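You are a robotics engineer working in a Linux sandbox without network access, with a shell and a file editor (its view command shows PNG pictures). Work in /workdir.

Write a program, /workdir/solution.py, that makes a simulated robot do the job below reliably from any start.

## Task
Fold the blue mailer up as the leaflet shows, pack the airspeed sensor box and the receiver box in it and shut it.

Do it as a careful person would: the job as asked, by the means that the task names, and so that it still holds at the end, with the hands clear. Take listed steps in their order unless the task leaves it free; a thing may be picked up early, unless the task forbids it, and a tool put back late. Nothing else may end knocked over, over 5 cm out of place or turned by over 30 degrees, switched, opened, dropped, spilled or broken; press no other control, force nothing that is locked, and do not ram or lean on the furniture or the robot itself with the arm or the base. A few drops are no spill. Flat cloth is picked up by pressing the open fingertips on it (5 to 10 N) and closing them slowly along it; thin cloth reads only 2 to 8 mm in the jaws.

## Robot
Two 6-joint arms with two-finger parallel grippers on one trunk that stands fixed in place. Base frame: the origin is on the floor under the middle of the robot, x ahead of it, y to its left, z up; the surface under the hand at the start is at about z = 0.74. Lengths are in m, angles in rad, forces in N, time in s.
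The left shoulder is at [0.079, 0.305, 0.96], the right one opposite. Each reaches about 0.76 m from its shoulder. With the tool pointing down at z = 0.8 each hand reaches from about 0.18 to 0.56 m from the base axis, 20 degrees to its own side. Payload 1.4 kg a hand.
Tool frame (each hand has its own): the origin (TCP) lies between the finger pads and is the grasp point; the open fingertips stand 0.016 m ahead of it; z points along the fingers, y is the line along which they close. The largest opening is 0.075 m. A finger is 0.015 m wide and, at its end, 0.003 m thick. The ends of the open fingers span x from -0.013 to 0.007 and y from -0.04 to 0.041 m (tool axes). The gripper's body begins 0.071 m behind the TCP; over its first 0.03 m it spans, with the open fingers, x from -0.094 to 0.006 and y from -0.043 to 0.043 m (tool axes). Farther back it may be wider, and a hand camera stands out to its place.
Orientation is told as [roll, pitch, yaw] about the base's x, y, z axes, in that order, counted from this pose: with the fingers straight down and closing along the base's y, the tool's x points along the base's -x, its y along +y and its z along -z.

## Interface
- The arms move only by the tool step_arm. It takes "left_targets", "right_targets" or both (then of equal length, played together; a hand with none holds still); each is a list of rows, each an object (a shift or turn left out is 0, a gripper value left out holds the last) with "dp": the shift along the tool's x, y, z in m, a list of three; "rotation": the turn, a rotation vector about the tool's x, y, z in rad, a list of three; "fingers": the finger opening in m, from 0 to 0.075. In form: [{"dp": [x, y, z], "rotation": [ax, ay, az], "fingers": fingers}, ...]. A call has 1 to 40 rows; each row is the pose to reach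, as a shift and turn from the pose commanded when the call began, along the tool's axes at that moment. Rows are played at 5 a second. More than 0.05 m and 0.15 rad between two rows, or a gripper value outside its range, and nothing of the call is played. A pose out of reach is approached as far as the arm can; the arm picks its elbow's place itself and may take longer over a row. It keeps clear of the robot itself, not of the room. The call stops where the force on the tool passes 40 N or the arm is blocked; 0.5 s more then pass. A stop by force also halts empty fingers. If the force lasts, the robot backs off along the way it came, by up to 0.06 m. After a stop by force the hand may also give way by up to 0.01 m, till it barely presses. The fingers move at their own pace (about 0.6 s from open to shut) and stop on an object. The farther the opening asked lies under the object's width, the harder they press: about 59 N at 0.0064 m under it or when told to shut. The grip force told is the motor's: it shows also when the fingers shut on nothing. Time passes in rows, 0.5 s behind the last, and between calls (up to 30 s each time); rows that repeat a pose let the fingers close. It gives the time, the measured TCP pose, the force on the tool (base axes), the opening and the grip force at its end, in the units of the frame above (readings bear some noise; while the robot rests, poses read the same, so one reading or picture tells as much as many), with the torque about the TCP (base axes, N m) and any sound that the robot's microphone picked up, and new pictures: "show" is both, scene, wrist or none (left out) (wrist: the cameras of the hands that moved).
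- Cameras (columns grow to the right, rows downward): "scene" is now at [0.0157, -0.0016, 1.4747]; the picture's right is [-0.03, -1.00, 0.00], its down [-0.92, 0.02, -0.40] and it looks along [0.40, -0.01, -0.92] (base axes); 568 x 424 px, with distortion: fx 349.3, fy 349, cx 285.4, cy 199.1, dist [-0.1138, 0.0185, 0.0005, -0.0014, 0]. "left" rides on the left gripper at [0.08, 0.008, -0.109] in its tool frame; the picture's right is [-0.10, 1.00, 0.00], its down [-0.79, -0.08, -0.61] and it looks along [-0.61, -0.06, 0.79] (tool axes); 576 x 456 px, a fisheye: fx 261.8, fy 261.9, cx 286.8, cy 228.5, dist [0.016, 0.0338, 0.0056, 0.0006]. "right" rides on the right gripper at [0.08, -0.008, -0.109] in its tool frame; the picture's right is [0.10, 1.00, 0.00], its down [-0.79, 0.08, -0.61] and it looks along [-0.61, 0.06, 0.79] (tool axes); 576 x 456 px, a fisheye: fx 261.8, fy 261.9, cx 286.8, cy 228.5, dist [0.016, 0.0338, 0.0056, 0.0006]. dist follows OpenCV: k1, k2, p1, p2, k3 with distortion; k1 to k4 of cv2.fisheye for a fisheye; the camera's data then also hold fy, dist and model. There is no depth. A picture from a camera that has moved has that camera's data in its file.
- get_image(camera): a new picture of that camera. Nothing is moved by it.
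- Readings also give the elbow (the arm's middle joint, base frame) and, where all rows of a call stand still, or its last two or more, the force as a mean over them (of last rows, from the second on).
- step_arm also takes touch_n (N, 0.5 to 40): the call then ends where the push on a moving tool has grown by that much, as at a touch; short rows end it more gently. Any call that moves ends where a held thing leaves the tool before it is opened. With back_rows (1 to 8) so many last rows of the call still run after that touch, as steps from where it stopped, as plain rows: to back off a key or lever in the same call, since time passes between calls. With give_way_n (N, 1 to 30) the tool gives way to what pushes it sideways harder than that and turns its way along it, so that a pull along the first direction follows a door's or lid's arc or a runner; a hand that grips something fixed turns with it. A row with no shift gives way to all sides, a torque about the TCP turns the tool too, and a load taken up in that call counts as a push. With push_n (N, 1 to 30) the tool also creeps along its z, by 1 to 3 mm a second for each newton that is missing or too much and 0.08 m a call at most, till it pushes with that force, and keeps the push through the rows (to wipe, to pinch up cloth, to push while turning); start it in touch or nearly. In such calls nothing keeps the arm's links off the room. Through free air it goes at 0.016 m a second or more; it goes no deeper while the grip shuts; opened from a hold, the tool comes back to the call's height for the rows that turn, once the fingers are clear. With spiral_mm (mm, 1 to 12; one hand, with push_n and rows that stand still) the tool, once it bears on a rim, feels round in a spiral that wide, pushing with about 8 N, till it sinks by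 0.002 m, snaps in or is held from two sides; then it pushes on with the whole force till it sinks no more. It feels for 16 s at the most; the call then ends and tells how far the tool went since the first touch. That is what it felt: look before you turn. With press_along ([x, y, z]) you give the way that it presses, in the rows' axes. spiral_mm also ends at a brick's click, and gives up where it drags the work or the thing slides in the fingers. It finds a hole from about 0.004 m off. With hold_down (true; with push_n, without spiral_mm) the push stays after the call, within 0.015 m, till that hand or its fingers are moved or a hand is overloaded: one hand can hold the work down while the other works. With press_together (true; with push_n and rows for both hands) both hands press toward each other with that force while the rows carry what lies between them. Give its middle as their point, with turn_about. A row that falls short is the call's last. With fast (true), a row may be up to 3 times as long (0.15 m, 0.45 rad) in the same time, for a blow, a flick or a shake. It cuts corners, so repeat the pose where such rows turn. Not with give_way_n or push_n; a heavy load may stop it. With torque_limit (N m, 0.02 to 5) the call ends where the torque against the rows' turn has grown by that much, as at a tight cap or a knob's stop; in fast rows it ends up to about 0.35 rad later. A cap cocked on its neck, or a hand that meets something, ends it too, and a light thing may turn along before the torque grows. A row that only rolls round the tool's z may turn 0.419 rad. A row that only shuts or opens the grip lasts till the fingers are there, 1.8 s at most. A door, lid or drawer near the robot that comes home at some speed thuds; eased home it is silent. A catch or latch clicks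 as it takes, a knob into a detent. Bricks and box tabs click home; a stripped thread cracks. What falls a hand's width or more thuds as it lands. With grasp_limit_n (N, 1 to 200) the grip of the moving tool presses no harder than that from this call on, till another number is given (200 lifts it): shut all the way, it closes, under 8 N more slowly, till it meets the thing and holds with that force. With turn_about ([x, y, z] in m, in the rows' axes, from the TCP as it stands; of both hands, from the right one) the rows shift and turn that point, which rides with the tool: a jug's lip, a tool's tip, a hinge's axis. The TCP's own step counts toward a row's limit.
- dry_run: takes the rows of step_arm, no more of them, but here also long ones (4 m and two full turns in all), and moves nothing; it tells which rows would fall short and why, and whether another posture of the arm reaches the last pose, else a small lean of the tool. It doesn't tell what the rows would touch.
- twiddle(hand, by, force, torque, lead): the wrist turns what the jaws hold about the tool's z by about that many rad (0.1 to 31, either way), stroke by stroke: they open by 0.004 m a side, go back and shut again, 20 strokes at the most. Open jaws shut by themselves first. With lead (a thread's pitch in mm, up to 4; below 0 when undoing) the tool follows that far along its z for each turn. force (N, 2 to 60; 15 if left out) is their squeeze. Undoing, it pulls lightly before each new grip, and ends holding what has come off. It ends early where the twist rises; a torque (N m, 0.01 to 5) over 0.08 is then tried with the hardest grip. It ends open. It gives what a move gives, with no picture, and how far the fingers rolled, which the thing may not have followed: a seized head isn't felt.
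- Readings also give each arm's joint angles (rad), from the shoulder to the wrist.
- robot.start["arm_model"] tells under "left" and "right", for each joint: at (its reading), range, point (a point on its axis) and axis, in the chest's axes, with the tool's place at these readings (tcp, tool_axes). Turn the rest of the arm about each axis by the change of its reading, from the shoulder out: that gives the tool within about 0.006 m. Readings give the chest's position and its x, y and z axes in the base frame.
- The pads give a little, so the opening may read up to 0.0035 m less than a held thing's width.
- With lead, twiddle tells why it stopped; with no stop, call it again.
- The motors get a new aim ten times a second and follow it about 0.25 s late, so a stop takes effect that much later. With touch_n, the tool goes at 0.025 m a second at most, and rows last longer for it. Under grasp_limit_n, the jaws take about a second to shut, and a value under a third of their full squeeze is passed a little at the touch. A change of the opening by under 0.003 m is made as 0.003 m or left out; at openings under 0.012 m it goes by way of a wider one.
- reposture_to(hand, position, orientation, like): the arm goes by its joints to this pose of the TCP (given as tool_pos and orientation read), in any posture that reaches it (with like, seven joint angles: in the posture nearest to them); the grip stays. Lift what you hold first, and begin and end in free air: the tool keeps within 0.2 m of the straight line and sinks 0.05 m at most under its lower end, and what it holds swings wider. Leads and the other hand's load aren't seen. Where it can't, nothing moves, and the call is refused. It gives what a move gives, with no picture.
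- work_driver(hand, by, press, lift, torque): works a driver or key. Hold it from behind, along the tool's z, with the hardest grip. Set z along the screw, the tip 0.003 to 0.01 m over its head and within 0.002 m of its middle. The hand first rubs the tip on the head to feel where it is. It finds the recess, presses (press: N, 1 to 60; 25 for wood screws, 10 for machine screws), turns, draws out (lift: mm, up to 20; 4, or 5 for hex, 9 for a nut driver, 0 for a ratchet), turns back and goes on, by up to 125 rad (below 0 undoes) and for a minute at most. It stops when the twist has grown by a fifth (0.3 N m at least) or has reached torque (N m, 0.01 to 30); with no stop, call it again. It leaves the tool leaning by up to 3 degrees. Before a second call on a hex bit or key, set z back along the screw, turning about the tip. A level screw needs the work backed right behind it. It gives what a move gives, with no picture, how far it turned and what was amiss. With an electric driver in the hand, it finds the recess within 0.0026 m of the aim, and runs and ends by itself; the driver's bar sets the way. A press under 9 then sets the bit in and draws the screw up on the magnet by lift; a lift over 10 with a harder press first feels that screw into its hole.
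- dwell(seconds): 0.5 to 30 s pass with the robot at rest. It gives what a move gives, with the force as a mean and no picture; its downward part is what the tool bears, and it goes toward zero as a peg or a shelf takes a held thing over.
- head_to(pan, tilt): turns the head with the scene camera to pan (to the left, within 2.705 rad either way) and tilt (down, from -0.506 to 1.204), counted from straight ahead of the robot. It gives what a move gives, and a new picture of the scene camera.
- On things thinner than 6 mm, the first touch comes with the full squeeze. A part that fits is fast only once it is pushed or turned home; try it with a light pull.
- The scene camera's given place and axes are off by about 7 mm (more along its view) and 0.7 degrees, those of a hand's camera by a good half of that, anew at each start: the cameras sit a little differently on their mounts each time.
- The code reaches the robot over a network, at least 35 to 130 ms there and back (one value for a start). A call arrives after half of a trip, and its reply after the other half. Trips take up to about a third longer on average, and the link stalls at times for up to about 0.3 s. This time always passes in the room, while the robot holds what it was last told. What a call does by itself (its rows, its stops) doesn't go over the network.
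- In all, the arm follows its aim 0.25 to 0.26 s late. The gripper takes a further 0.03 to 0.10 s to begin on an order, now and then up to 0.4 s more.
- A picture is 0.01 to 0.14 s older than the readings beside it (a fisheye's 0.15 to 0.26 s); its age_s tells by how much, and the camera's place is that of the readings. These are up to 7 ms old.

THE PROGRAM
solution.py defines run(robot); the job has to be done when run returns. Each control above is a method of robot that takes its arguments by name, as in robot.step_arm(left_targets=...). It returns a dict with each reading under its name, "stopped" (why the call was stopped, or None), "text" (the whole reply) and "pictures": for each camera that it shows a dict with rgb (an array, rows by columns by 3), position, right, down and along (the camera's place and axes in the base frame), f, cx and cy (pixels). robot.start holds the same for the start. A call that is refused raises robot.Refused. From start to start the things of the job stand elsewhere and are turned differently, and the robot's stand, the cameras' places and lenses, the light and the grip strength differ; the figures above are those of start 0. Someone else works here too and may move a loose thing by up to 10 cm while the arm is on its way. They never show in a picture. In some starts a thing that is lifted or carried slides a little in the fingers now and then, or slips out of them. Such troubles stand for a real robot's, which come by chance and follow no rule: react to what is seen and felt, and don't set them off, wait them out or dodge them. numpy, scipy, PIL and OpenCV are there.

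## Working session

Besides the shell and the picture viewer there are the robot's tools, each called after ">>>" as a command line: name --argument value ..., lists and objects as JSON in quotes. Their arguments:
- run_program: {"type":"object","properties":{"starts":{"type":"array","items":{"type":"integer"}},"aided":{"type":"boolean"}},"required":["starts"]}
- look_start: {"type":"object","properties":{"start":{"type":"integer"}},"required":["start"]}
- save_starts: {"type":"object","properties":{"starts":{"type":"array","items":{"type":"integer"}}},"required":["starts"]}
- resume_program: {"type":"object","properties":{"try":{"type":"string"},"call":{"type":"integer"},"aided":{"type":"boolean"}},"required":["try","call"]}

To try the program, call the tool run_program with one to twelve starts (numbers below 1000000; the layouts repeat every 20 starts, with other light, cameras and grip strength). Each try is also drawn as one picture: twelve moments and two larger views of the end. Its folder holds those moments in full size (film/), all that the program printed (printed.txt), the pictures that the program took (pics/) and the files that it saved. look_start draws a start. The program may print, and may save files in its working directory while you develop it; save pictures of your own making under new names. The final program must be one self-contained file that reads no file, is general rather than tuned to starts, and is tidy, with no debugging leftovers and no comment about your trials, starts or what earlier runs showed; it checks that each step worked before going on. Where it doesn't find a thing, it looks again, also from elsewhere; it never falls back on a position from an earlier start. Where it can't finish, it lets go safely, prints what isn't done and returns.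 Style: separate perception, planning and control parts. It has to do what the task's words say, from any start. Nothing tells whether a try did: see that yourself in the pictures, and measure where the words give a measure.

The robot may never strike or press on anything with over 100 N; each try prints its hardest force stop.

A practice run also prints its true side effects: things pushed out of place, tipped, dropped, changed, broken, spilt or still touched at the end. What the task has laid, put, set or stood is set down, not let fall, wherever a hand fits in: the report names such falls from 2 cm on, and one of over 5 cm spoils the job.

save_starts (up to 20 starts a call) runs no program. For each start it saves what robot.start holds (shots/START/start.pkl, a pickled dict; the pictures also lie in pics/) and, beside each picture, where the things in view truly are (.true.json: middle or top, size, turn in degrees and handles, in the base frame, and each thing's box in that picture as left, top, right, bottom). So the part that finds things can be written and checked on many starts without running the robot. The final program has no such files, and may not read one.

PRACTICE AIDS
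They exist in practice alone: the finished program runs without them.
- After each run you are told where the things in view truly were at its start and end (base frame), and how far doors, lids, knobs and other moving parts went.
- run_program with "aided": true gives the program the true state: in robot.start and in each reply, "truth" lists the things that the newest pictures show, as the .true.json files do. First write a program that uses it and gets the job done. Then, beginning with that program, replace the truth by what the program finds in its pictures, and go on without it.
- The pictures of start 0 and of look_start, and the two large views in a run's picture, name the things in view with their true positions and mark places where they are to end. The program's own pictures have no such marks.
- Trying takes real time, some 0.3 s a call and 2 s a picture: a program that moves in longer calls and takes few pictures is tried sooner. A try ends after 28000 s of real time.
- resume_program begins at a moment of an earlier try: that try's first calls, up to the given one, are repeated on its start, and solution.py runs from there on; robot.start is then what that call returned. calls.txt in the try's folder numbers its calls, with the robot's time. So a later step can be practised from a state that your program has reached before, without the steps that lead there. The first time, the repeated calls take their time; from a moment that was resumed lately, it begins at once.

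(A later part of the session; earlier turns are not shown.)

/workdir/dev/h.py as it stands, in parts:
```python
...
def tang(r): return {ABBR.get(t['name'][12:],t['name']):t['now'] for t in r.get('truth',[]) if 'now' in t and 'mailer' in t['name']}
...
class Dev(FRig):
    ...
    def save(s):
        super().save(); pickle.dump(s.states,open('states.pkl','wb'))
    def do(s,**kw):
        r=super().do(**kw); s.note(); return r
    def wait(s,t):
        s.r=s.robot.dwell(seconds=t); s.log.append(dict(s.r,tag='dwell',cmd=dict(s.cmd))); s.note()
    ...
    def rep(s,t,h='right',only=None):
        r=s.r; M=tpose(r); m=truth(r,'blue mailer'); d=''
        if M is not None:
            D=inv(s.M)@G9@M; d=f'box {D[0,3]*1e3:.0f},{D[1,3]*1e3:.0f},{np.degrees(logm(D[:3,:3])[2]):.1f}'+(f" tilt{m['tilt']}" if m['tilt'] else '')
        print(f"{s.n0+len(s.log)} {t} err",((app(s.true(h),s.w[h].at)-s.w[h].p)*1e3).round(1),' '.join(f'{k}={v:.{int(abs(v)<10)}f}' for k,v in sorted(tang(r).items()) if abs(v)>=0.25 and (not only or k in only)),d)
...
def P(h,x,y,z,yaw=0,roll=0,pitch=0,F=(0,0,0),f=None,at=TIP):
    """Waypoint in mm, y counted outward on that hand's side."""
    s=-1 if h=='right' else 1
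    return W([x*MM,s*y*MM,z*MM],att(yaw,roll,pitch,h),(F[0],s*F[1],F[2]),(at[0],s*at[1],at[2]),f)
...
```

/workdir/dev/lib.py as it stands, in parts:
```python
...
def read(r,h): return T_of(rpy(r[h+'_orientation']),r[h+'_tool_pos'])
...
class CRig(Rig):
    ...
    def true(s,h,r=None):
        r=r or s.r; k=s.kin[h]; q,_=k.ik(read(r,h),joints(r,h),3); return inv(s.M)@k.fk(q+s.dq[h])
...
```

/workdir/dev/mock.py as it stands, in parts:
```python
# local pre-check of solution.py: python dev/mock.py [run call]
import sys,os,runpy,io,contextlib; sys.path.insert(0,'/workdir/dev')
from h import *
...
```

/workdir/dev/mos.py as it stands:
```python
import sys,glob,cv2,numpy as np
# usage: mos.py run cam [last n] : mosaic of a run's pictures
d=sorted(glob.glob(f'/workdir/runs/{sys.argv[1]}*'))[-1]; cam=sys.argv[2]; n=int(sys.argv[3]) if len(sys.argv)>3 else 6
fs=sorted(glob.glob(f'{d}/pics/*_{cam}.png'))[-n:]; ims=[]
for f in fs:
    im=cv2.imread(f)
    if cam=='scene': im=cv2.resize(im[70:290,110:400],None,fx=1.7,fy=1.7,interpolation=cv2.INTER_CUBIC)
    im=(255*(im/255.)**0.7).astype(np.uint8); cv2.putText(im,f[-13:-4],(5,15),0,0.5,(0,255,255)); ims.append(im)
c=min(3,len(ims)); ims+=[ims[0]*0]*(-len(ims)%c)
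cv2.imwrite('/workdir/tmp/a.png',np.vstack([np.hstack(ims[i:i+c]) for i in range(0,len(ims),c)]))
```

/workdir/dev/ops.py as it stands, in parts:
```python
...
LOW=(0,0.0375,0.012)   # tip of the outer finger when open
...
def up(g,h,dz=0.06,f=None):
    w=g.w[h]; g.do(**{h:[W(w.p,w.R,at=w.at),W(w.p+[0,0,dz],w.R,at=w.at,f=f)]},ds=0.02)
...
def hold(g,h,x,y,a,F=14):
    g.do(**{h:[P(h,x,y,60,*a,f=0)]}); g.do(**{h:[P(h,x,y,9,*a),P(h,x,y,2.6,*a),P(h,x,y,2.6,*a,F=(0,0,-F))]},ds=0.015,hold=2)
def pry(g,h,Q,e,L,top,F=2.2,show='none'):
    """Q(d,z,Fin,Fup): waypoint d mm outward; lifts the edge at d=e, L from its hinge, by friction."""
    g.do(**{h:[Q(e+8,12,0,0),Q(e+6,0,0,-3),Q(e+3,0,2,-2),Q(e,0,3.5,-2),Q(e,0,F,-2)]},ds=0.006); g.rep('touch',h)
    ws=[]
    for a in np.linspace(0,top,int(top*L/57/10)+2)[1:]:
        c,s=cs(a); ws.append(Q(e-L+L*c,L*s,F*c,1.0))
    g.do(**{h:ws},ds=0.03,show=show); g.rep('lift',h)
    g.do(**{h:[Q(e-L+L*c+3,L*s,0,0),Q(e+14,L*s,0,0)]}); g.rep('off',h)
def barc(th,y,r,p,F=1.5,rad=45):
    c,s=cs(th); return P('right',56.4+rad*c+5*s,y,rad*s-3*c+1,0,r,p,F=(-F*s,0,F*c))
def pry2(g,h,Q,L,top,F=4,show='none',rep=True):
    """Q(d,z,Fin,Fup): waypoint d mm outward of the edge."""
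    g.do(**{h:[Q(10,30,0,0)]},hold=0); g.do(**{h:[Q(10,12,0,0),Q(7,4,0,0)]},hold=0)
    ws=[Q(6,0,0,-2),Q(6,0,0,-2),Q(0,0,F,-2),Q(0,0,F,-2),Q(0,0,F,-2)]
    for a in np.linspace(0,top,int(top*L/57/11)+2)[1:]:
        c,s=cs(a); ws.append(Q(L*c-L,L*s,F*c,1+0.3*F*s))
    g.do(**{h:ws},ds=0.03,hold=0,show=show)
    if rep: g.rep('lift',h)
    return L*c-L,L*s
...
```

>>> resume_program --try "021_start9" --call 17 --aided true

```text
start 9: the program ran to its end; ended at 82 s after 20 calls; force stops 0; side effects: spares is still touched; picture: runs/032_start9/film.png
truly, at the start (base frame, m): blue mailer middle [0.315, -0.036, 0.741], turned -68.0 degrees; airspeed sensor box middle [0.467, 0.218, 0.749], turned -48.0 degrees; blue mailer inside top [0.319, -0.035, 0.743], turned -68.0 degrees; receiver box middle [0.572, -0.236, 0.749], turned -75.0 degrees; carbon tube middle [0.367, 0.462, 0.759], turned 0.0 degrees; spruce stringer middle [0.367, 0.422, 0.758], turned 0.0 degrees; leading edge strip middle [0.367, 0.375, 0.765], turned 0.0 degrees; battery pack middle [0.357, -0.465, 0.75], turned -86.0 degrees; strip holder middle [0.367, 0.38, 0.75], turned -90.0 degrees; trailing edge strip middle [0.367, 0.312, 0.76], turned 0.0 degrees; clamp bar middle [0.337, -0.615, 0.746], turned -90.0 degrees; autopilot middle [0.462, -0.465, 0.748], turned -180.0 degrees; satellite antenna middle [0.552, -0.465, 0.773], turned -90.0 degrees; peg strip middle [0.337, -0.765, 0.749], turned -90.0 degrees; blue mailer right inner wall middle [0.387, -0.217, 0.741], turned to 0.0 degrees (shut 90.0, open 0.0); antenna holder middle [0.552, -0.465, 0.75], turned -90.0 degrees
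truly, at the end (base frame, m): blue mailer middle [0.31, -0.033, 0.741], turned -85.0 degrees; airspeed sensor box middle [0.467, 0.218, 0.749], turned -48.0 degrees; blue mailer inside top [0.314, -0.032, 0.743], turned -85.0 degrees; receiver box middle [0.572, -0.236, 0.749], turned -75.0 degrees; blue mailer left outer wall middle [0.298, 0.092, 0.742], turned to 0.0 degrees (shut 90.0, open 0.0); blue mailer right back ear middle [0.407, -0.139, 0.742], turned to 0.0 degrees (shut 90.0, open 0.0); blue mailer right outer wall middle [0.321, -0.157, 0.741], turned to -0.0 degrees (shut 90.0, open 0.0); blue mailer right wall top middle [0.325, -0.192, 0.741], turned to 0.0 degrees (shut 90.0, open 0.0); blue mailer left wall top middle [0.295, 0.127, 0.742], turned to -0.0 degrees (shut 90.0, open 0.0); blue mailer left front ear middle [0.213, 0.074, 0.742], turned to 0.0 degrees (shut 90.0, open 0.0); blue mailer left back ear middle [0.385, 0.09, 0.742], turned to 0.0 degrees (shut 90.0, open 0.0); blue mailer front wall middle [0.222, -0.041, 0.742], turned to 0.0 degrees (shut 90.0, open 0.0); blue mailer back wall middle [0.397, -0.024, 0.742], turned to 0.0 degrees (shut 90.0, open 0.0); blue mailer right inner wall middle [0.328, -0.226, 0.742], turned to -0.0 degrees (shut 90.0, open 0.0); blue mailer left inner wall middle [0.291, 0.161, 0.742], turned to -0.0 degrees (shut 90.0, open 0.0); blue mailer right front ear middle [0.234, -0.155, 0.742], turned to 0.0 degrees (shut 90.0, open 0.0)
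truly, parts that move: blue mailer right inner wall turns from 90 (shut) to 0 (open) degrees: 0 at the start, 0 to 0 on the way, -0 at the end; blue mailer right back ear turns from 90 (shut) to 0 (open) degrees: 0 at the start, 0 to 0 on the way, 0 at the end; blue mailer left outer wall turns from 90 (shut) to 0 (open) degrees: 0 at the start, 0 to 0 on the way, 0 at the end; blue mailer left wall top turns from 90 (shut) to 0 (open) degrees: -0 at the start, -0 to -0 on the way, -0 at the end; blue mailer left back ear turns from 90 (shut) to 0 (open) degrees: 0 at the start, 0 to 0 on the way, 0 at the end; blue mailer back wall turns from 90 (shut) to 0 (open) degrees: -0 at the start, -0 to -0 on the way, 0 at the end; blue mailer left front ear turns from 90 (shut) to 0 (open) degrees: 0 at the start, 0 to 0 on the way, 0 at the end; blue mailer front wall turns from 90 (shut) to 0 (open) degrees: 0 at the start, 0 to 0 on the way, 0 at the end
24 lift -5.7 1.2 err [ 1.  14.2  5.9]  box 1,-2,0.3
25 off err [-2.5 -1.9 -3.2]  box 1,-2,0.3
29 pre err [-0.8 -0.9  0.7]  box 3,-4,0.2
30 in err [  2.1 -11.   -1.1]  box 3,-4,0.5
31 185 err [1.1 1.6 7.6]  box 3,-4,0.5
32 182 err [0.8 1.2 7.1]  box 3,-4,0.5
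33 170 err [ 0.7 -0.7  0.7]  box 3,-4,0.5
34 125 err [ 0.5 -0.9  2.9]  box 3,-4,0.4
35 48 err [-4.  -0.   1.6]  box 3,-4,0.4
36 70 err [-5.5 -0.5 -0.2]  box 3,-4,0.4
37 105 err [-8.  -2.  -3.7]  box 3,-4,0.4
```

```bash
cd /workdir; cat > solution.py <<'E'
import sys; sys.path.insert(0,'/workdir/dev')
from ops import *
def run(robot):
    g=Dev(robot,'021',17); h='right'
    try:
        up(g,'left'); hold(g,'left',170,50,(0,15,15))
        Q=lambda d,z,a,b:P(h,186,136+d,z,0,5,5,F=(0,-a,b),at=LOW,f=0.075)
        g.do(**{h:[Q(12,30,0,0)]},hold=0); g.do(**{h:[Q(12,12,0,0),Q(9,4,0,0)]},hold=3,show='wrist'); g.rep('over')
        g.do(**{h:[Q(8,0,0,-2),Q(8,0,0,-2.5)]+[Q(0,0,5,-2.5)]*4},hold=2,show='wrist'); g.rep('touch')
        for z in (5,10,15,20):
            g.do(right=[Q(-5,z,3.5,1)],hold=0,show='wrist'); g.rep(str(z))
    finally: g.save()
E
python dev/mock.py
```

```text
mock ok 10 calls 58 s
```

>>> resume_program --try "021_start9" --call 17 --aided true

```text
start 9: the program ran to its end; ended at 60 s after 10 calls; force stops 0; side effects: spares lid is still touched; picture: runs/033_start9/film.png
truly, at the start (base frame, m): blue mailer middle [0.315, -0.036, 0.741], turned -68.0 degrees; airspeed sensor box middle [0.467, 0.218, 0.749], turned -48.0 degrees; blue mailer inside top [0.319, -0.035, 0.743], turned -68.0 degrees; receiver box middle [0.572, -0.236, 0.749], turned -75.0 degrees; carbon tube middle [0.367, 0.462, 0.759], turned 0.0 degrees; spruce stringer middle [0.367, 0.422, 0.758], turned 0.0 degrees; leading edge strip middle [0.367, 0.375, 0.765], turned 0.0 degrees; battery pack middle [0.357, -0.465, 0.75], turned -86.0 degrees; strip holder middle [0.367, 0.38, 0.75], turned -90.0 degrees; trailing edge strip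 middle [0.367, 0.312, 0.76], turned 0.0 degrees; clamp bar middle [0.337, -0.615, 0.746], turned -90.0 degrees; autopilot middle [0.462, -0.465, 0.748], turned -180.0 degrees; satellite antenna middle [0.552, -0.465, 0.773], turned -90.0 degrees; peg strip middle [0.337, -0.765, 0.749], turned -90.0 degrees; blue mailer right inner wall middle [0.387, -0.217, 0.741], turned to 0.0 degrees (shut 90.0, open 0.0); antenna holder middle [0.552, -0.465, 0.75], turned -90.0 degrees
truly, at the end (base frame, m): blue mailer middle [0.307, -0.031, 0.742], turned -85.0 degrees; airspeed sensor box middle [0.467, 0.218, 0.749], turned -48.0 degrees; blue mailer inside top [0.311, -0.03, 0.743], turned -85.0 degrees; receiver box middle [0.572, -0.236, 0.749], turned -75.0 degrees; blue mailer right lid wing middle [0.491, -0.12, 0.741], turned to 0.0 degrees (shut 90.0, open 0.0); blue mailer lid middle [0.481, -0.015, 0.741], turned to 0.0 degrees (shut 90.0, open 0.0); blue mailer left lid wing middle [0.472, 0.09, 0.742], turned to 0.0 degrees (shut 90.0, open 0.0); blue mailer back wall middle [0.395, -0.023, 0.742], turned to -0.0 degrees (shut 90.0, open 0.0); blue mailer left back ear middle [0.383, 0.092, 0.742], turned to 0.0 degrees (shut 90.0, open 0.0); blue mailer tuck flap middle [0.563, -0.007, 0.742], turned to 0.0 degrees (shut 90.0, open 0.0); blue mailer right back ear middle [0.404, -0.137, 0.742], turned to 0.0 degrees (shut 90.0, open 0.0); blue mailer left outer wall middle [0.296, 0.094, 0.742], turned to 0.0 degrees (shut 90.0, open 0.0); blue mailer right outer wall middle [0.319, -0.155, 0.742], turned to -0.0 degrees (shut 90.0, open 0.0); blue mailer left wall top middle [0.293, 0.129, 0.742], turned to -0.0 degrees (shut 90.0, open 0.0); blue mailer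 right wall top middle [0.322, -0.19, 0.742], turned to -0.0 degrees (shut 90.0, open 0.0); blue mailer right inner wall middle [0.325, -0.224, 0.742], turned to -0.0 degrees (shut 90.0, open 0.0)
truly, parts that move: blue mailer right inner wall turns from 90 (shut) to 0 (open) degrees: 0 at the start, 0 to 0 on the way, -0 at the end; blue mailer right back ear turns from 90 (shut) to 0 (open) degrees: 0 at the start, 0 to 0 on the way, 0 at the end; blue mailer left outer wall turns from 90 (shut) to 0 (open) degrees: 0 at the start, 0 to 0 on the way, 0 at the end; blue mailer left wall top turns from 90 (shut) to 0 (open) degrees: -0 at the start, -0 to -0 on the way, -0 at the end; blue mailer left back ear turns from 90 (shut) to 0 (open) degrees: 0 at the start, 0 to 0 on the way, 0 at the end; blue mailer back wall turns from 90 (shut) to 0 (open) degrees: -0 at the start, -0 to -0 on the way, -0 at the end; blue mailer left front ear turns from 90 (shut) to 0 (open) degrees: 0 at the start, 0 to 0 on the way, 0 at the end; blue mailer front wall turns from 90 (shut) to 0 (open) degrees: 0 at the start, 0 to 0 on the way, 0 at the end
22 over err [-2.4 -0.4  1.9]  box 1,-2,0.4
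23 touch err [-3.1  5.8  1. ]  box 1,-2,0.4
24 5 err [-2.9  0.2  0.3] rW=4.3 box 1,-2,0.4
25 10 err [-2.8  0.6 -1.3] rW=7.6 box 1,-2,0.4
26 15 err [-2.3 11.1 -0.7]  box 1,-2,0.4
27 20 err [ 0.8 15.9  0. ]  box 1,-2,0.4
```

```bash
cd /workdir; cat runs/033*/printed.txt; python dev/mos.py 033 right 6
```

```text
22 over err [-2.4 -0.4  1.9]  box 1,-2,0.4
23 touch err [-3.1  5.8  1. ]  box 1,-2,0.4
24 5 err [-2.9  0.2  0.3] rW=4.3 box 1,-2,0.4
25 10 err [-2.8  0.6 -1.3] rW=7.6 box 1,-2,0.4
26 15 err [-2.3 11.1 -0.7]  box 1,-2,0.4
27 20 err [ 0.8 15.9  0. ]  box 1,-2,0.4
```

View /workdir/tmp/a.png

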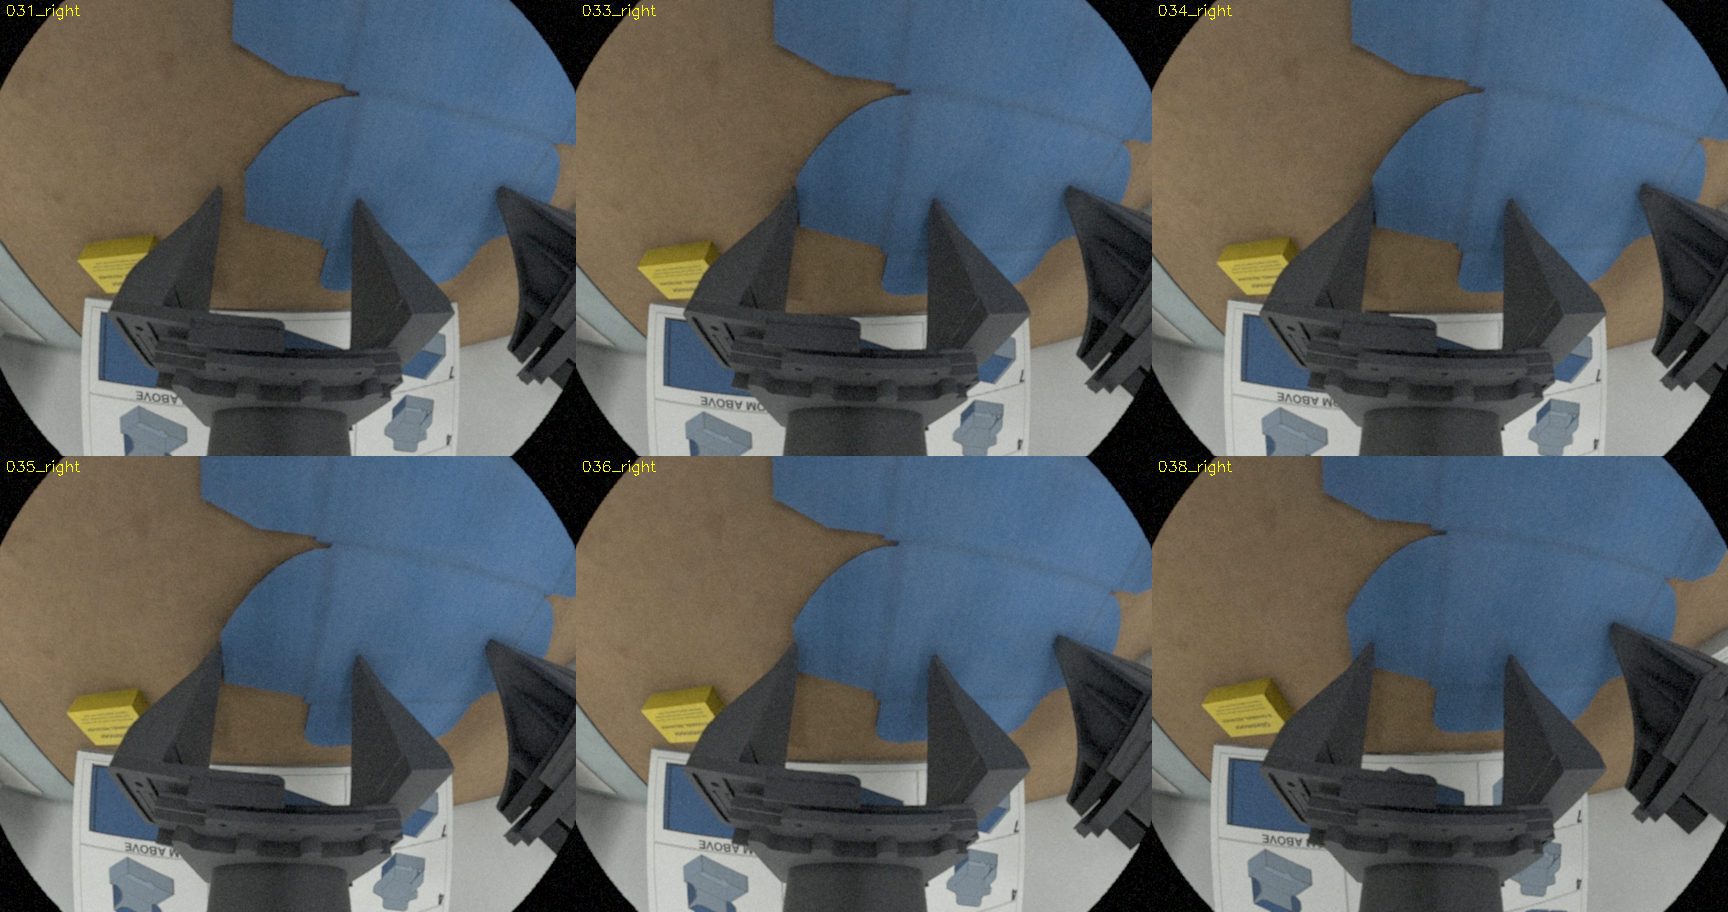

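```bash
cd /workdir; cat > solution.py <<'E'
import sys; sys.path.insert(0,'/workdir/dev')
from ops import *
def run(robot):
    g=Dev(robot,'033',19); h='right'
    try:
      x,e=186,131
      def pos(): return app(g.true(h),g.w[h].at)*1e3
      for yaw,roll,pitch,F,Fz in ((0,5,0,3.5,2.5),(0,5,0,2,2.5),(0,5,0,6,2.5),(0,5,0,3.5,7),(0,3,0,3.5,4),(0,3,0,6,7),(0,8,0,3.5,4),(0,5,10,3.5,4),(0,5,-8,3.5,4),(15,5,0,3.5,4),(-15,5,0,3.5,4),(0,14,0,3.5,4),(0,5,0,9,9)):
          for k in range(2):
            Q=lambda d,z,a,b:P(h,x+4*k-4,e+d,z,yaw,roll,pitch,F=(0,-a,b),at=LOW,f=0.075)
            g.do(right=[Q(12,14,0,0),Q(9,4,0,0)],hold=0)
            g.do(right=[Q(7,0,0,-2),Q(7,0,0,-2)]+[Q(0,0,4,-2)]*2+[Q(0,0,F,-Fz)]*2,hold=0); p=pos(); s=f'd{-p[1]-e:.1f} z{p[2]:.1f}:'
            g.do(right=[Q(-1,12,F,1)],hold=0)
            for i in range(5):
                a=tang(g.r).get('rW',-1); s+=f' {a:.1f}'+(f'(z{pos()[2]:.1f})' if i==0 else '')
                if a<2: break
                g.wait(0.5)
            print(yaw,roll,pitch,F,Fz,s)
      g.rep('end')
    finally: g.save()
E
python dev/mock.py
```

```text
Traceback (most recent call last):
  File "/workdir/dev/mock.py", line 31, in <module>
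    with contextlib.redirect_stdout(io.StringIO()): runpy.run_path('/workdir/solution.py')['run'](m)
                                                    ~~~~~~~~~~~~~~~~~~~~~~~~~~~~~~~~~~~~~~~~~~~~~^^^
  File "/workdir/solution.py", line 11, in run
    g.do(right=[Q(12,14,0,0),Q(9,4,0,0)],hold=0)
    ~~~~^^^^^^^^^^^^^^^^^^^^^^^^^^^^^^^^^^^^^^^^
  File "/workdir/dev/h.py", line 33, in do
    r=super().do(**kw); s.note(); return r
  File "/workdir/dev/lib.py", line 149, in do
    if e>1e-3 or k.margin(qc)<0.01: raise RuntimeError(f'unreachable {h} {q} {w.p}')
                                    ^^^^^^^^^^^^^^^^^^^^^^^^^^^^^^^^^^^^^^^^^^^^^^^^
RuntimeError: unreachable right [0.3403 1.3044 0.6284 1.3239 1.454  0.2247] [ 0.182 -0.143  0.014]
```

>>> resume_program --try "033_start9" --call 19 --aided true

```text
start 9: the program crashed; ended at 117 s after 48 calls; force stops 0; side effects: none; picture: runs/034_start9/film.png
truly, at the start (base frame, m): blue mailer middle [0.315, -0.036, 0.741], turned -68.0 degrees; airspeed sensor box middle [0.467, 0.218, 0.749], turned -48.0 degrees; blue mailer inside top [0.319, -0.035, 0.743], turned -68.0 degrees; receiver box middle [0.572, -0.236, 0.749], turned -75.0 degrees; carbon tube middle [0.367, 0.462, 0.759], turned 0.0 degrees; spruce stringer middle [0.367, 0.422, 0.758], turned 0.0 degrees; leading edge strip middle [0.367, 0.375, 0.765], turned 0.0 degrees; battery pack middle [0.357, -0.465, 0.75], turned -86.0 degrees; strip holder middle [0.367, 0.38, 0.75], turned -90.0 degrees; trailing edge strip middle [0.367, 0.312, 0.76], turned 0.0 degrees; clamp bar middle [0.337, -0.615, 0.746], turned -90.0 degrees; autopilot middle [0.462, -0.465, 0.748], turned -180.0 degrees; satellite antenna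 middle [0.552, -0.465, 0.773], turned -90.0 degrees; peg strip middle [0.337, -0.765, 0.749], turned -90.0 degrees; blue mailer right inner wall middle [0.387, -0.217, 0.741], turned to 0.0 degrees (shut 90.0, open 0.0); antenna holder middle [0.552, -0.465, 0.75], turned -90.0 degrees
truly, at the end (base frame, m): blue mailer middle [0.298, -0.015, 0.742], turned -81.0 degrees; airspeed sensor box middle [0.467, 0.218, 0.749], turned -48.0 degrees; blue mailer inside top [0.302, -0.014, 0.743], turned -81.0 degrees; receiver box middle [0.572, -0.236, 0.749], turned -75.0 degrees; blue mailer right lid wing middle [0.488, -0.09, 0.742], turned to 0.2 degrees (shut 90.0, open 0.0); blue mailer lid middle [0.47, 0.014, 0.742], turned to 0.0 degrees (shut 90.0, open 0.0); blue mailer right back ear middle [0.402, -0.114, 0.742], turned to 0.0 degrees (shut 90.0, open 0.0); blue mailer left lid wing middle [0.453, 0.118, 0.742], turned to 0.0 degrees (shut 90.0, open 0.0); blue mailer tuck flap middle [0.551, 0.028, 0.742], turned to 0.0 degrees (shut 90.0, open 0.0); blue mailer back wall middle [0.385, 0.0, 0.742], turned to -0.0 degrees (shut 90.0, open 0.0); blue mailer left back ear middle [0.364, 0.113, 0.742], turned to 0.0 degrees (shut 90.0, open 0.0); blue mailer right outer wall middle [0.318, -0.138, 0.742], turned to -0.0 degrees (shut 90.0, open 0.0); blue mailer right wall top middle [0.324, -0.173, 0.742], turned to 0.0 degrees (shut 90.0, open 0.0); blue mailer right inner wall middle [0.33, -0.206, 0.742], turned to 0.0 degrees (shut 90.0, open 0.0); blue mailer left outer wall middle [0.277, 0.108, 0.742], turned to 0.0 degrees (shut 90.0, open 0.0); mailer leaflet middle [0.729, -0.093, 0.873], turned -88.0 degrees
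truly, parts that move: blue mailer right inner wall turns from 90 (shut) to 0 (open) degrees: 0 at the start, 0 to 0 on the way, 0 at the end; blue mailer right back ear turns from 90 (shut) to 0 (open) degrees: 0 at the start, 0 to 0 on the way, 0 at the end; blue mailer left outer wall turns from 90 (shut) to 0 (open) degrees: 0 at the start, 0 to 0 on the way, 0 at the end; blue mailer left wall top turns from 90 (shut) to 0 (open) degrees: -0 at the start, -0 to -0 on the way, 0 at the end; blue mailer left back ear turns from 90 (shut) to 0 (open) degrees: 0 at the start, 0 to 0 on the way, 0 at the end; blue mailer back wall turns from 90 (shut) to 0 (open) degrees: -0 at the start, -0 to -0 on the way, -0 at the end; blue mailer left front ear turns from 90 (shut) to 0 (open) degrees: 0 at the start, 0 to 0 on the way, 0 at the end; blue mailer front wall turns from 90 (shut) to 0 (open) degrees: 0 at the start, 0 to 0 on the way, 0 at the end
0 5 0 3.5 2.5 d-9.5 z0.7: 0.0(z12.1)
0 5 0 3.5 2.5 d-11.7 z0.7: 0.0(z9.6)
0 5 0 2 2.5 d-6.7 z0.8: 0.0(z10.3)
0 5 0 2 2.5 d-7.5 z0.8: 0.0(z12.3)
0 5 0 6 2.5 d-21.5 z0.8: 0.2(z13.5)
0 5 0 6 2.5 d-15.0 z1.0: 0.2(z13.6)
0 5 0 3.5 7 d-5.0 z0.2: 0.2(z10.7)
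0 5 0 3.5 7 d-3.0 z0.3: 0.2(z10.2)
0 3 0 3.5 4 d-7.1 z0.7: 0.2(z12.2)
0 3 0 3.5 4 d-7.5 z0.4: 0.2(z10.3)
0 3 0 6 7 d-9.6 z0.2: 0.2(z11.2)
0 3 0 6 7 d-8.2 z0.5: 0.2(z15.4)
0 8 0 3.5 4 d-5.3 z0.5: 0.2(z8.0)
0 8 0 3.5 4 d-3.5 z0.4: 0.2(z9.6)
0 5 10 3.5 4 d-6.4 z1.4: 0.2(z9.1)
0 5 10 3.5 4 d-4.4 z1.3: 0.2(z10.7)
Traceback (most recent call last):
  File "solution.py", line 11, in run
    g.do(right=[Q(12,14,0,0),Q(9,4,0,0)],hold=0)
    ~~~~^^^^^^^^^^^^^^^^^^^^^^^^^^^^^^^^^^^^^^^^
  File "/workdir/dev/h.py", line 33, in do
    r=super().do(**kw); s.note(); return r
  File "/workdir/dev/lib.py", line 149, in do
    if e>1e-3 or k.margin(qc)<0.01: raise RuntimeError(f'unreachable {h} {q} {w.p}')
                                    ^^^^^^^^^^^^^^^^^^^^^^^^^^^^^^^^^^^^^^^^^^^^^^^^
RuntimeError: unreachable right [0.3403 1.3044 0.6284 1.3239 1.454  0.2247] [ 0.182 -0.143  0.014]
```

```bash
cd /workdir; sed -i "s/'033',19/'033',20/; s/(0,5,-8,3.5,4),//" solution.py; python dev/mock.py
```

```text
mock ok 72 calls 149 s
```

>>> resume_program --try "033_start9" --call 20 --aided true

```text
start 9: the program ran to its end; ended at 279 s after 187 calls; force stops 0; side effects: spares lid is still touched; spares right dust is still touched; picture: runs/035_start9/film.png
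truly, at the start (base frame, m): blue mailer middle [0.315, -0.036, 0.741], turned -68.0 degrees; airspeed sensor box middle [0.467, 0.218, 0.749], turned -48.0 degrees; blue mailer inside top [0.319, -0.035, 0.743], turned -68.0 degrees; receiver box middle [0.572, -0.236, 0.749], turned -75.0 degrees; carbon tube middle [0.367, 0.462, 0.759], turned 0.0 degrees; spruce stringer middle [0.367, 0.422, 0.758], turned 0.0 degrees; leading edge strip middle [0.367, 0.375, 0.765], turned 0.0 degrees; battery pack middle [0.357, -0.465, 0.75], turned -86.0 degrees; strip holder middle [0.367, 0.38, 0.75], turned -90.0 degrees; trailing edge strip middle [0.367, 0.312, 0.76], turned 0.0 degrees; clamp bar middle [0.337, -0.615, 0.746], turned -90.0 degrees; autopilot middle [0.462, -0.465, 0.748], turned -180.0 degrees; satellite antenna middle [0.552, -0.465, 0.773], turned -90.0 degrees; peg strip middle [0.337, -0.765, 0.749], turned -90.0 degrees; blue mailer right inner wall middle [0.387, -0.217, 0.741], turned to 0.0 degrees (shut 90.0, open 0.0); antenna holder middle [0.552, -0.465, 0.75], turned -90.0 degrees
truly, at the end (base frame, m): blue mailer middle [0.308, -0.03, 0.742], turned -85.0 degrees; airspeed sensor box middle [0.467, 0.218, 0.749], turned -48.0 degrees; blue mailer inside top [0.312, -0.03, 0.743], turned -85.0 degrees; receiver box middle [0.572, -0.236, 0.749], turned -75.0 degrees; blue mailer right lid wing middle [0.491, -0.118, 0.746], turned to 10.6 degrees (shut 90.0, open 0.0); blue mailer lid middle [0.481, -0.014, 0.741], turned to 0.0 degrees (shut 90.0, open 0.0); blue mailer left lid wing middle [0.472, 0.091, 0.742], turned to 0.1 degrees (shut 90.0, open 0.0); blue mailer back wall middle [0.395, -0.022, 0.741], turned to -0.0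 degrees (shut 90.0, open 0.0); blue mailer right back ear middle [0.405, -0.136, 0.742], turned to 0.0 degrees (shut 90.0, open 0.0); blue mailer left back ear middle [0.383, 0.092, 0.742], turned to 0.0 degrees (shut 90.0, open 0.0); blue mailer tuck flap middle [0.564, -0.006, 0.742], turned to 0.0 degrees (shut 90.0, open 0.0); blue mailer left outer wall middle [0.296, 0.094, 0.742], turned to 0.0 degrees (shut 90.0, open 0.0); blue mailer right outer wall middle [0.319, -0.155, 0.742], turned to -0.0 degrees (shut 90.0, open 0.0); blue mailer right wall top middle [0.323, -0.189, 0.742], turned to -0.0 degrees (shut 90.0, open 0.0); blue mailer left wall top middle [0.293, 0.129, 0.742], turned to -0.0 degrees (shut 90.0, open 0.0); blue mailer right inner wall middle [0.326, -0.223, 0.742], turned to -0.0 degrees (shut 90.0, open 0.0)
truly, parts that move: blue mailer right inner wall turns from 90 (shut) to 0 (open) degrees: 0 at the start, 0 to 0 on the way, -0 at the end; blue mailer right back ear turns from 90 (shut) to 0 (open) degrees: 0 at the start, 0 to 0 on the way, 0 at the end; blue mailer left outer wall turns from 90 (shut) to 0 (open) degrees: 0 at the start, 0 to 0 on the way, 0 at the end; blue mailer left wall top turns from 90 (shut) to 0 (open) degrees: -0 at the start, -0 to -0 on the way, -0 at the end; blue mailer left back ear turns from 90 (shut) to 0 (open) degrees: 0 at the start, 0 to 0 on the way, 0 at the end; blue mailer back wall turns from 90 (shut) to 0 (open) degrees: -0 at the start, -0 to -0 on the way, -0 at the end; blue mailer left front ear turns from 90 (shut) to 0 (open) degrees: 0 at the start, 0 to 0 on the way, 0 at the end; blue mailer front wall turns from 90 (shut) to 0 (open) degrees: 0 at the start, 0 to 0 on the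 way, 0 at the end
0 5 0 3.5 2.5 d-0.6 z0.5: 7.9(z9.0) 8.0 8.0 8.0 8.1
0 5 0 3.5 2.5 d-0.5 z0.3: 8.6(z9.5) 8.6 8.6 8.7 8.7
0 5 0 2 2.5 d-0.2 z0.5: 0.6(z9.1)
0 5 0 2 2.5 d-0.4 z0.3: 5.7(z5.9) 6.5 6.5 6.6 6.6
0 5 0 6 2.5 d-1.6 z0.5: 7.8(z7.9) 7.8 7.9 7.9 8.0
0 5 0 6 2.5 d-1.6 z0.5: 8.4(z9.3) 8.5 8.6 8.6 8.7
0 5 0 3.5 7 d-0.7 z-0.2: 8.8(z9.9) 8.9 8.9 9.0 9.0
0 5 0 3.5 7 d-0.5 z-0.1: 8.1(z8.9) 8.2 8.2 8.2 8.3
0 3 0 3.5 4 d-0.7 z0.1: 8.2(z8.5) 8.8 8.9 8.9 8.9
0 3 0 3.5 4 d-1.1 z0.2: 8.9(z9.5) 8.9 9.0 9.0 9.0
0 3 0 6 7 d-1.7 z-0.1: 7.1(z7.6) 8.2 8.2 8.3 8.3
0 3 0 6 7 d-1.8 z-0.4: 10.1(z11.0) 10.2 10.2 10.3 10.3
0 8 0 3.5 4 d-0.3 z0.3: 7.7(z8.5) 7.7 7.8 7.8 7.8
0 8 0 3.5 4 d-0.6 z0.6: 9.0(z9.4) 9.0 9.0 9.1 9.1
0 5 10 3.5 4 d-0.3 z1.2: 8.2(z10.1) 9.4 9.4 9.4 9.4
0 5 10 3.5 4 d-0.5 z1.1: 6.6(z8.0) 6.6 6.7 6.7 6.8
15 5 0 3.5 4 d0.9 z0.5: 7.9(z8.5) 7.9 8.0 8.0 8.1
15 5 0 3.5 4 d0.2 z0.3: 8.5(z9.3) 8.7 8.7 8.7 8.8
-15 5 0 3.5 4 d1.0 z0.5: 7.9(z8.6) 7.9 8.0 8.0 8.1
-15 5 0 3.5 4 d0.8 z0.3: 9.0(z9.2) 9.1 9.1 9.1 9.2
0 14 0 3.5 4 d0.0 z0.5: 7.9(z8.6) 8.0 8.0 8.1 8.1
0 14 0 3.5 4 d-0.1 z0.5: 8.0(z8.8) 8.1 8.1 8.1 8.2
0 5 0 9 9 d-3.0 z0.1: 10.1(z10.7) 10.4 10.5 10.5 10.6
0 5 0 9 9 d-3.2 z0.1: 10.2(z11.1) 10.3 10.4 10.4 10.5
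207 end err [ 1.1  3.6 -0.9] rW=11 box 2,-1,0.3
```

```bash
cd /workdir; cat > solution.py <<'E'
import sys; sys.path.insert(0,'/workdir/dev')
from ops import *
def run(robot):
    g=Dev(robot,'033',20); h='right'
    try:
      x,e=186,131
      def pos(): return app(g.true(h),g.w[h].at)*1e3
      for yaw,roll,pitch,F,Fz in ((0,5,5,3.5,3),(0,5,5,5,3),(0,5,5,7,3),(0,5,5,7,3)):
            Q=lambda d,z,a,b:P(h,x,e+d,z,yaw,roll,pitch,F=(0,-a,b),at=LOW,f=0.075)
            g.do(right=[Q(12,30,0,0),Q(12,14,0,0),Q(9,4,0,0)],hold=0)
            g.do(right=[Q(7,0,0,-2),Q(7,0,0,-2)]+[Q(0,0,4,-2)]*2+[Q(0,0,F,-Fz)]*2,hold=0); p=pos(); s=f'd{-p[1]-e:.1f} z{p[2]:.1f}:'
            for th in (8,12,16,20,25,30,36):
                c,sn=cs(th); g.do(right=[Q(54*c-54,54*sn,F*c,1.5-F*sn)],hold=0)
                a=tang(g.r).get('rW',-1); p=pos(); s+=f' {a:.1f}({-p[1]-e+54-54*c:.1f},{p[2]-54*cs(a)[1]:.1f},F{g.r["right_ft_force"][1]:.0f})'
                if a<th-8: break
            print(yaw,roll,pitch,F,Fz,s)
            g.do(right=[Q(54*c-50,54*sn,0,0),Q(12,54*sn,0,0)]); g.rep('off')
            if tang(g.r)['rW']>4: break
    finally: g.save()
E
sed -i "s/if tang(g.r)\['rW'\]/if tang(g.r).get('rW',0)/" solution.py; python dev/mock.py
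```

```text
mock ok 20 calls 75 s
```

>>> resume_program --try "033_start9" --call 20 --aided true

```text
start 9: the program ran to its end; ended at 84 s after 28 calls; force stops 0; side effects: spares lid is still touched; picture: runs/036_start9/film.png
truly, at the start (base frame, m): blue mailer middle [0.315, -0.036, 0.741], turned -68.0 degrees; airspeed sensor box middle [0.467, 0.218, 0.749], turned -48.0 degrees; blue mailer inside top [0.319, -0.035, 0.743], turned -68.0 degrees; receiver box middle [0.572, -0.236, 0.749], turned -75.0 degrees; carbon tube middle [0.367, 0.462, 0.759], turned 0.0 degrees; spruce stringer middle [0.367, 0.422, 0.758], turned 0.0 degrees; leading edge strip middle [0.367, 0.375, 0.765], turned 0.0 degrees; battery pack middle [0.357, -0.465, 0.75], turned -86.0 degrees; strip holder middle [0.367, 0.38, 0.75], turned -90.0 degrees; trailing edge strip middle [0.367, 0.312, 0.76], turned 0.0 degrees; clamp bar middle [0.337, -0.615, 0.746], turned -90.0 degrees; autopilot middle [0.462, -0.465, 0.748], turned -180.0 degrees; satellite antenna middle [0.552, -0.465, 0.773], turned -90.0 degrees; peg strip middle [0.337, -0.765, 0.749], turned -90.0 degrees; blue mailer right inner wall middle [0.387, -0.217, 0.741], turned to 0.0 degrees (shut 90.0, open 0.0); antenna holder middle [0.552, -0.465, 0.75], turned -90.0 degrees
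truly, at the end (base frame, m): blue mailer middle [0.307, -0.031, 0.742], turned -85.0 degrees; airspeed sensor box middle [0.467, 0.218, 0.749], turned -48.0 degrees; blue mailer inside top [0.311, -0.03, 0.743], turned -85.0 degrees; receiver box middle [0.572, -0.236, 0.749], turned -75.0 degrees; blue mailer right lid wing middle [0.491, -0.119, 0.742], turned to 0.6 degrees (shut 90.0, open 0.0); blue mailer lid middle [0.481, -0.015, 0.741], turned to 0.0 degrees (shut 90.0, open 0.0); blue mailer left lid wing middle [0.472, 0.09, 0.742], turned to 0.1 degrees (shut 90.0, open 0.0); blue mailer back wall middle [0.395, -0.023, 0.742], turned to -0.0 degrees (shut 90.0, open 0.0); blue mailer right back ear middle [0.404, -0.137, 0.742], turned to 0.0 degrees (shut 90.0, open 0.0); blue mailer left back ear middle [0.383, 0.092, 0.742], turned to 0.0 degrees (shut 90.0, open 0.0); blue mailer tuck flap middle [0.563, -0.007, 0.741], turned to 0.0 degrees (shut 90.0, open 0.0); blue mailer left outer wall middle [0.296, 0.094, 0.742], turned to 0.0 degrees (shut 90.0, open 0.0); blue mailer right outer wall middle [0.319, -0.155, 0.742], turned to -0.0 degrees (shut 90.0, open 0.0); blue mailer right wall top middle [0.322, -0.19, 0.742], turned to -0.0 degrees (shut 90.0, open 0.0); blue mailer left wall top middle [0.293, 0.129, 0.742], turned to -0.0 degrees (shut 90.0, open 0.0); blue mailer right inner wall middle [0.325, -0.224, 0.742], turned to -0.0 degrees (shut 90.0, open 0.0)
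truly, parts that move: blue mailer right inner wall turns from 90 (shut) to 0 (open) degrees: 0 at the start, 0 to 0 on the way, -0 at the end; blue mailer right back ear turns from 90 (shut) to 0 (open) degrees: 0 at the start, 0 to 0 on the way, 0 at the end; blue mailer left outer wall turns from 90 (shut) to 0 (open) degrees: 0 at the start, 0 to 0 on the way, 0 at the end; blue mailer left wall top turns from 90 (shut) to 0 (open) degrees: -0 at the start, -0 to -0 on the way, -0 at the end; blue mailer left back ear turns from 90 (shut) to 0 (open) degrees: 0 at the start, 0 to 0 on the way, 0 at the end; blue mailer back wall turns from 90 (shut) to 0 (open) degrees: -0 at the start, -0 to -0 on the way, -0 at the end; blue mailer left front ear turns from 90 (shut) to 0 (open) degrees: 0 at the start, 0 to 0 on the way, 0 at the end; blue mailer front wall turns from 90 (shut) to 0 (open) degrees: 0 at the start, 0 to 0 on the way, 0 at the end
0 5 5 3.5 3 d-0.6 z1.0: 4.3(-0.1,1.8,F-2) 6.0(0.6,1.5,F-2) 11.8(0.9,2.0,F-1) 11.8(2.0,1.6,F-4)
27 off err [-1.7 -0.3 -3.2]  box 1,-2,0.4
0 5 5 5 3 d-1.0 z1.1: 5.1(-1.0,1.7,F-3) 7.9(-0.5,1.4,F-6) 8.9(0.5,1.8,F-3) 11.3(1.3,1.9,F-4)
34 off err [-0.8 -0.4 -3.3]  box 1,-2,0.4
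0 5 5 7 3 d-1.7 z1.0: 1.5(-1.2,1.8,F-6) 4.4(-0.7,1.4,F-6) 9.2(-0.2,1.2,F-7) 12.1(0.4,1.6,F-6) 12.7(2.0,1.5,F-6)
42 off err [-3.   1.  -4.3]  box 1,-2,0.4
0 5 5 7 3 d-2.4 z1.0: 2.9(-1.6,1.9,F-3) 5.4(-0.9,1.9,F-3) 7.2(-0.3,1.6,F-6)
48 off err [-2.4 -0.8 -4.1] rW=0.6 box 1,-2,0.4
```

```bash
cd /workdir; sed -i "s/if a<th-8: break/if a<th-8 and a<1.5: break/; s/1.5-F\*sn/2-F*sn*0.7/; s/((0,5,5,3.5,3),(0,5,5,5,3),(0,5,5,7,3),(0,5,5,7,3))/((0,5,0,3.5,3),(0,5,0,5,3),(0,5,0,7,3),(0,3,0,7,6))/" solution.py; python dev/mock.py
```

```text
mock ok 20 calls 76 s
```

>>> resume_program --try "033_start9" --call 20 --aided true

```text
start 9: the program ran to its end; ended at 79 s after 26 calls; force stops 0; side effects: spares lid is still touched; picture: runs/037_start9/film.png
truly, at the start (base frame, m): blue mailer middle [0.315, -0.036, 0.741], turned -68.0 degrees; airspeed sensor box middle [0.467, 0.218, 0.749], turned -48.0 degrees; blue mailer inside top [0.319, -0.035, 0.743], turned -68.0 degrees; receiver box middle [0.572, -0.236, 0.749], turned -75.0 degrees; carbon tube middle [0.367, 0.462, 0.759], turned 0.0 degrees; spruce stringer middle [0.367, 0.422, 0.758], turned 0.0 degrees; leading edge strip middle [0.367, 0.375, 0.765], turned 0.0 degrees; battery pack middle [0.357, -0.465, 0.75], turned -86.0 degrees; strip holder middle [0.367, 0.38, 0.75], turned -90.0 degrees; trailing edge strip middle [0.367, 0.312, 0.76], turned 0.0 degrees; clamp bar middle [0.337, -0.615, 0.746], turned -90.0 degrees; autopilot middle [0.462, -0.465, 0.748], turned -180.0 degrees; satellite antenna middle [0.552, -0.465, 0.773], turned -90.0 degrees; peg strip middle [0.337, -0.765, 0.749], turned -90.0 degrees; blue mailer right inner wall middle [0.387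, -0.217, 0.741], turned to 0.0 degrees (shut 90.0, open 0.0); antenna holder middle [0.552, -0.465, 0.75], turned -90.0 degrees
truly, at the end (base frame, m): blue mailer middle [0.307, -0.031, 0.742], turned -85.0 degrees; airspeed sensor box middle [0.467, 0.218, 0.749], turned -48.0 degrees; blue mailer inside top [0.311, -0.03, 0.743], turned -85.0 degrees; receiver box middle [0.572, -0.236, 0.749], turned -75.0 degrees; blue mailer right lid wing middle [0.491, -0.119, 0.746], turned to 10.2 degrees (shut 90.0, open 0.0); blue mailer lid middle [0.481, -0.015, 0.741], turned to 0.0 degrees (shut 90.0, open 0.0); blue mailer left lid wing middle [0.472, 0.09, 0.742], turned to 0.0 degrees (shut 90.0, open 0.0); blue mailer back wall middle [0.395, -0.023, 0.741], turned to -0.0 degrees (shut 90.0, open 0.0); blue mailer left back ear middle [0.383, 0.092, 0.742], turned to 0.0 degrees (shut 90.0, open 0.0); blue mailer right back ear middle [0.404, -0.137, 0.742], turned to 0.0 degrees (shut 90.0, open 0.0); blue mailer tuck flap middle [0.563, -0.007, 0.741], turned to 0.0 degrees (shut 90.0, open 0.0); blue mailer left outer wall middle [0.296, 0.094, 0.742], turned to 0.0 degrees (shut 90.0, open 0.0); blue mailer right outer wall middle [0.319, -0.155, 0.742], turned to -0.0 degrees (shut 90.0, open 0.0); blue mailer right wall top middle [0.322, -0.19, 0.742], turned to -0.0 degrees (shut 90.0, open 0.0); blue mailer left wall top middle [0.293, 0.129, 0.742], turned to -0.0 degrees (shut 90.0, open 0.0); blue mailer right inner wall middle [0.325, -0.224, 0.742], turned to -0.0 degrees (shut 90.0, open 0.0)
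truly, parts that move: blue mailer right inner wall turns from 90 (shut) to 0 (open) degrees: 0 at the start, 0 to 0 on the way, -0 at the end; blue mailer right back ear turns from 90 (shut) to 0 (open) degrees: 0 at the start, 0 to 0 on the way, 0 at the end; blue mailer left outer wall turns from 90 (shut) to 0 (open) degrees: 0 at the start, 0 to 0 on the way, 0 at the end; blue mailer left wall top turns from 90 (shut) to 0 (open) degrees: -0 at the start, -0 to -0 on the way, -0 at the end; blue mailer left back ear turns from 90 (shut) to 0 (open) degrees: 0 at the start, 0 to 0 on the way, 0 at the end; blue mailer back wall turns from 90 (shut) to 0 (open) degrees: -0 at the start, -0 to -0 on the way, -0 at the end; blue mailer left front ear turns from 90 (shut) to 0 (open) degrees: 0 at the start, 0 to 0 on the way, 0 at the end; blue mailer front wall turns from 90 (shut) to 0 (open) degrees: 0 at the start, 0 to 0 on the way, 0 at the end
0 5 0 3.5 3 d-0.8 z0.6: 6.5(-0.4,1.6,F-2) 9.4(-0.0,1.7,F-2) 0.0(-9.1,13.4,F1)
26 off err [-2.8 -1.8 -4.2]  box 1,-2,0.4
0 5 0 5 3 d-1.4 z0.6: 5.7(-1.0,1.8,F-1) 8.6(-0.8,1.2,F-4) 11.1(-0.1,1.3,F-3) 15.7(0.1,0.9,F-5) 17.4(1.6,1.5,F-2) 2.7(-23.3,26.1,F2) 2.7(-20.4,26.7,F-1)
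36 off err [-1.3  0.6 -4.5] rW=2.7 box 1,-2,0.4
0 5 0 7 3 d-2.2 z0.3: 9.9(-2.1,-1.1,F-3) 14.1(-2.0,-1.9,F-7) 14.7(-1.6,-1.1,F-6) 15.5(-0.7,-1.3,F-7) 21.7(-0.5,-1.6,F-5) 28.4(-0.4,-2.0,F-6) 31.2(1.1,-1.2,F-5)
46 off err [-1.  -2.  -2.8] rW=10 box 1,-2,0.4
```

```bash
cd /workdir; python - <<'E'
s=open('dev/ops.py').read()
s=s[:s.index('def pry2')]+'''def pry(g,h,Q,L,top,F=8,show='none',rep=True):
    """Q(d,z,Fin,Fup): waypoint d mm outward of the edge."""
    g.do(**{h:[Q(12,30,0,0)]},hold=0); g.do(**{h:[Q(12,12,0,0),Q(9,4,0,0)]},hold=0)
    g.do(**{h:[Q(8,0,0,-2),Q(8,0,0,-2.5),Q(0,0,4,-2.5),Q(0,0,5,-2.5),Q(0,0,F,-4),Q(0,0,F,-4)]},hold=0)
    u=(Q(1,0,0,0).p-Q(0,0,0,0).p)*1e3; e=(app(g.true(h),g.w[h].at)-g.w[h].p)*1e3; d0=e@u; z0=e[2]
    ws=[]
    for a in np.linspace(0,top,int(top*L/57/8)+2)[1:]:
        c,s=cs(a); ws.append(Q(d0+L*c-L,z0+L*s,F*c,2-0.6*F*s))
    g.do(**{h:ws},ds=0.03,hold=0,show=show)
    if rep: g.rep(f'lift {d0:.1f} {z0:.1f}',h)
    d,z=d0+L*c-L,z0+L*s
    g.do(**{h:[Q(d+4,z,0,0),Q(16,z,0,0),Q(16,z+25,0,0)]},hold=0)
    if rep: g.rep('off',h)
'''
open('dev/ops.py','w').write(s)
E
cat > solution.py <<'E'
import sys; sys.path.insert(0,'/workdir/dev')
from ops import *
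def run(robot):
    g=Dev(robot,'033',20); h='right'
    try:
        Q=lambda d,z,a,b:P(h,186,136+d,z,0,5,0,F=(0,-a,b),at=LOW,f=0.075)
        pry(g,h,Q,54,38)
        up(g,'left'); hold(g,'left',0,50,(90,-12,33))
        g.do(right=[P(h,186,150,50,0,46,0,f=0),P(h,186,146,8,0,46,0)],show='wrist'); g.rep('pre')
        g.do(right=[P(h,186,142,3,0,48,0,F=(0,0,-1)),P(h,186,120,3,0,48,0)],ds=0.01); g.rep('in')
        for a in ((185,116,20,0,60,0),(182,108,42,0,76,0),(170,75,62,0,84,0),(125,75,55,0,82,0)):
            g.do(right=[P(h,*a,F=(0,0,1))],ds=0.01,show='scene'); g.rep(str(a[0]))
        for a in ((48,78,76,0),(70,78,74,-4),(105,78,62,-6)):
            g.do(right=[barc(*a,rad=50)],ds=0.01,show='scene'); g.rep(str(a[0]))
    finally: g.save()
E
python dev/mock.py
```

```text
Traceback (most recent call last):
  File "/workdir/dev/mock.py", line 31, in <module>
    with contextlib.redirect_stdout(io.StringIO()): runpy.run_path('/workdir/solution.py')['run'](m)
                                                    ~~~~~~~~~~~~~~~~~~~~~~~~~~~~~~~~~~~~~~~~~~~~~^^^
  File "/workdir/solution.py", line 7, in run
    pry(g,h,Q,54,38)
    ~~~^^^^^^^^^^^^^
  File "/workdir/dev/ops.py", line 41, in pry
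    g.do(**{h:ws},ds=0.03,hold=0,show=show)
    ~~~~^^^^^^^^^^^^^^^^^^^^^^^^^^^^^^^^^^^
  File "/workdir/dev/h.py", line 33, in do
    r=super().do(**kw); s.note(); return r
  File "/workdir/dev/lib.py", line 149, in do
    if e>1e-3 or k.margin(qc)<0.01: raise RuntimeError(f'unreachable {h} {q} {w.p}')
                                    ^^^^^^^^^^^^^^^^^^^^^^^^^^^^^^^^^^^^^^^^^^^^^^^^
RuntimeError: unreachable right [0.4575 1.4551 0.272  1.3842 1.489  0.3558] [ 0.186  -0.0826  0.017 ]
```

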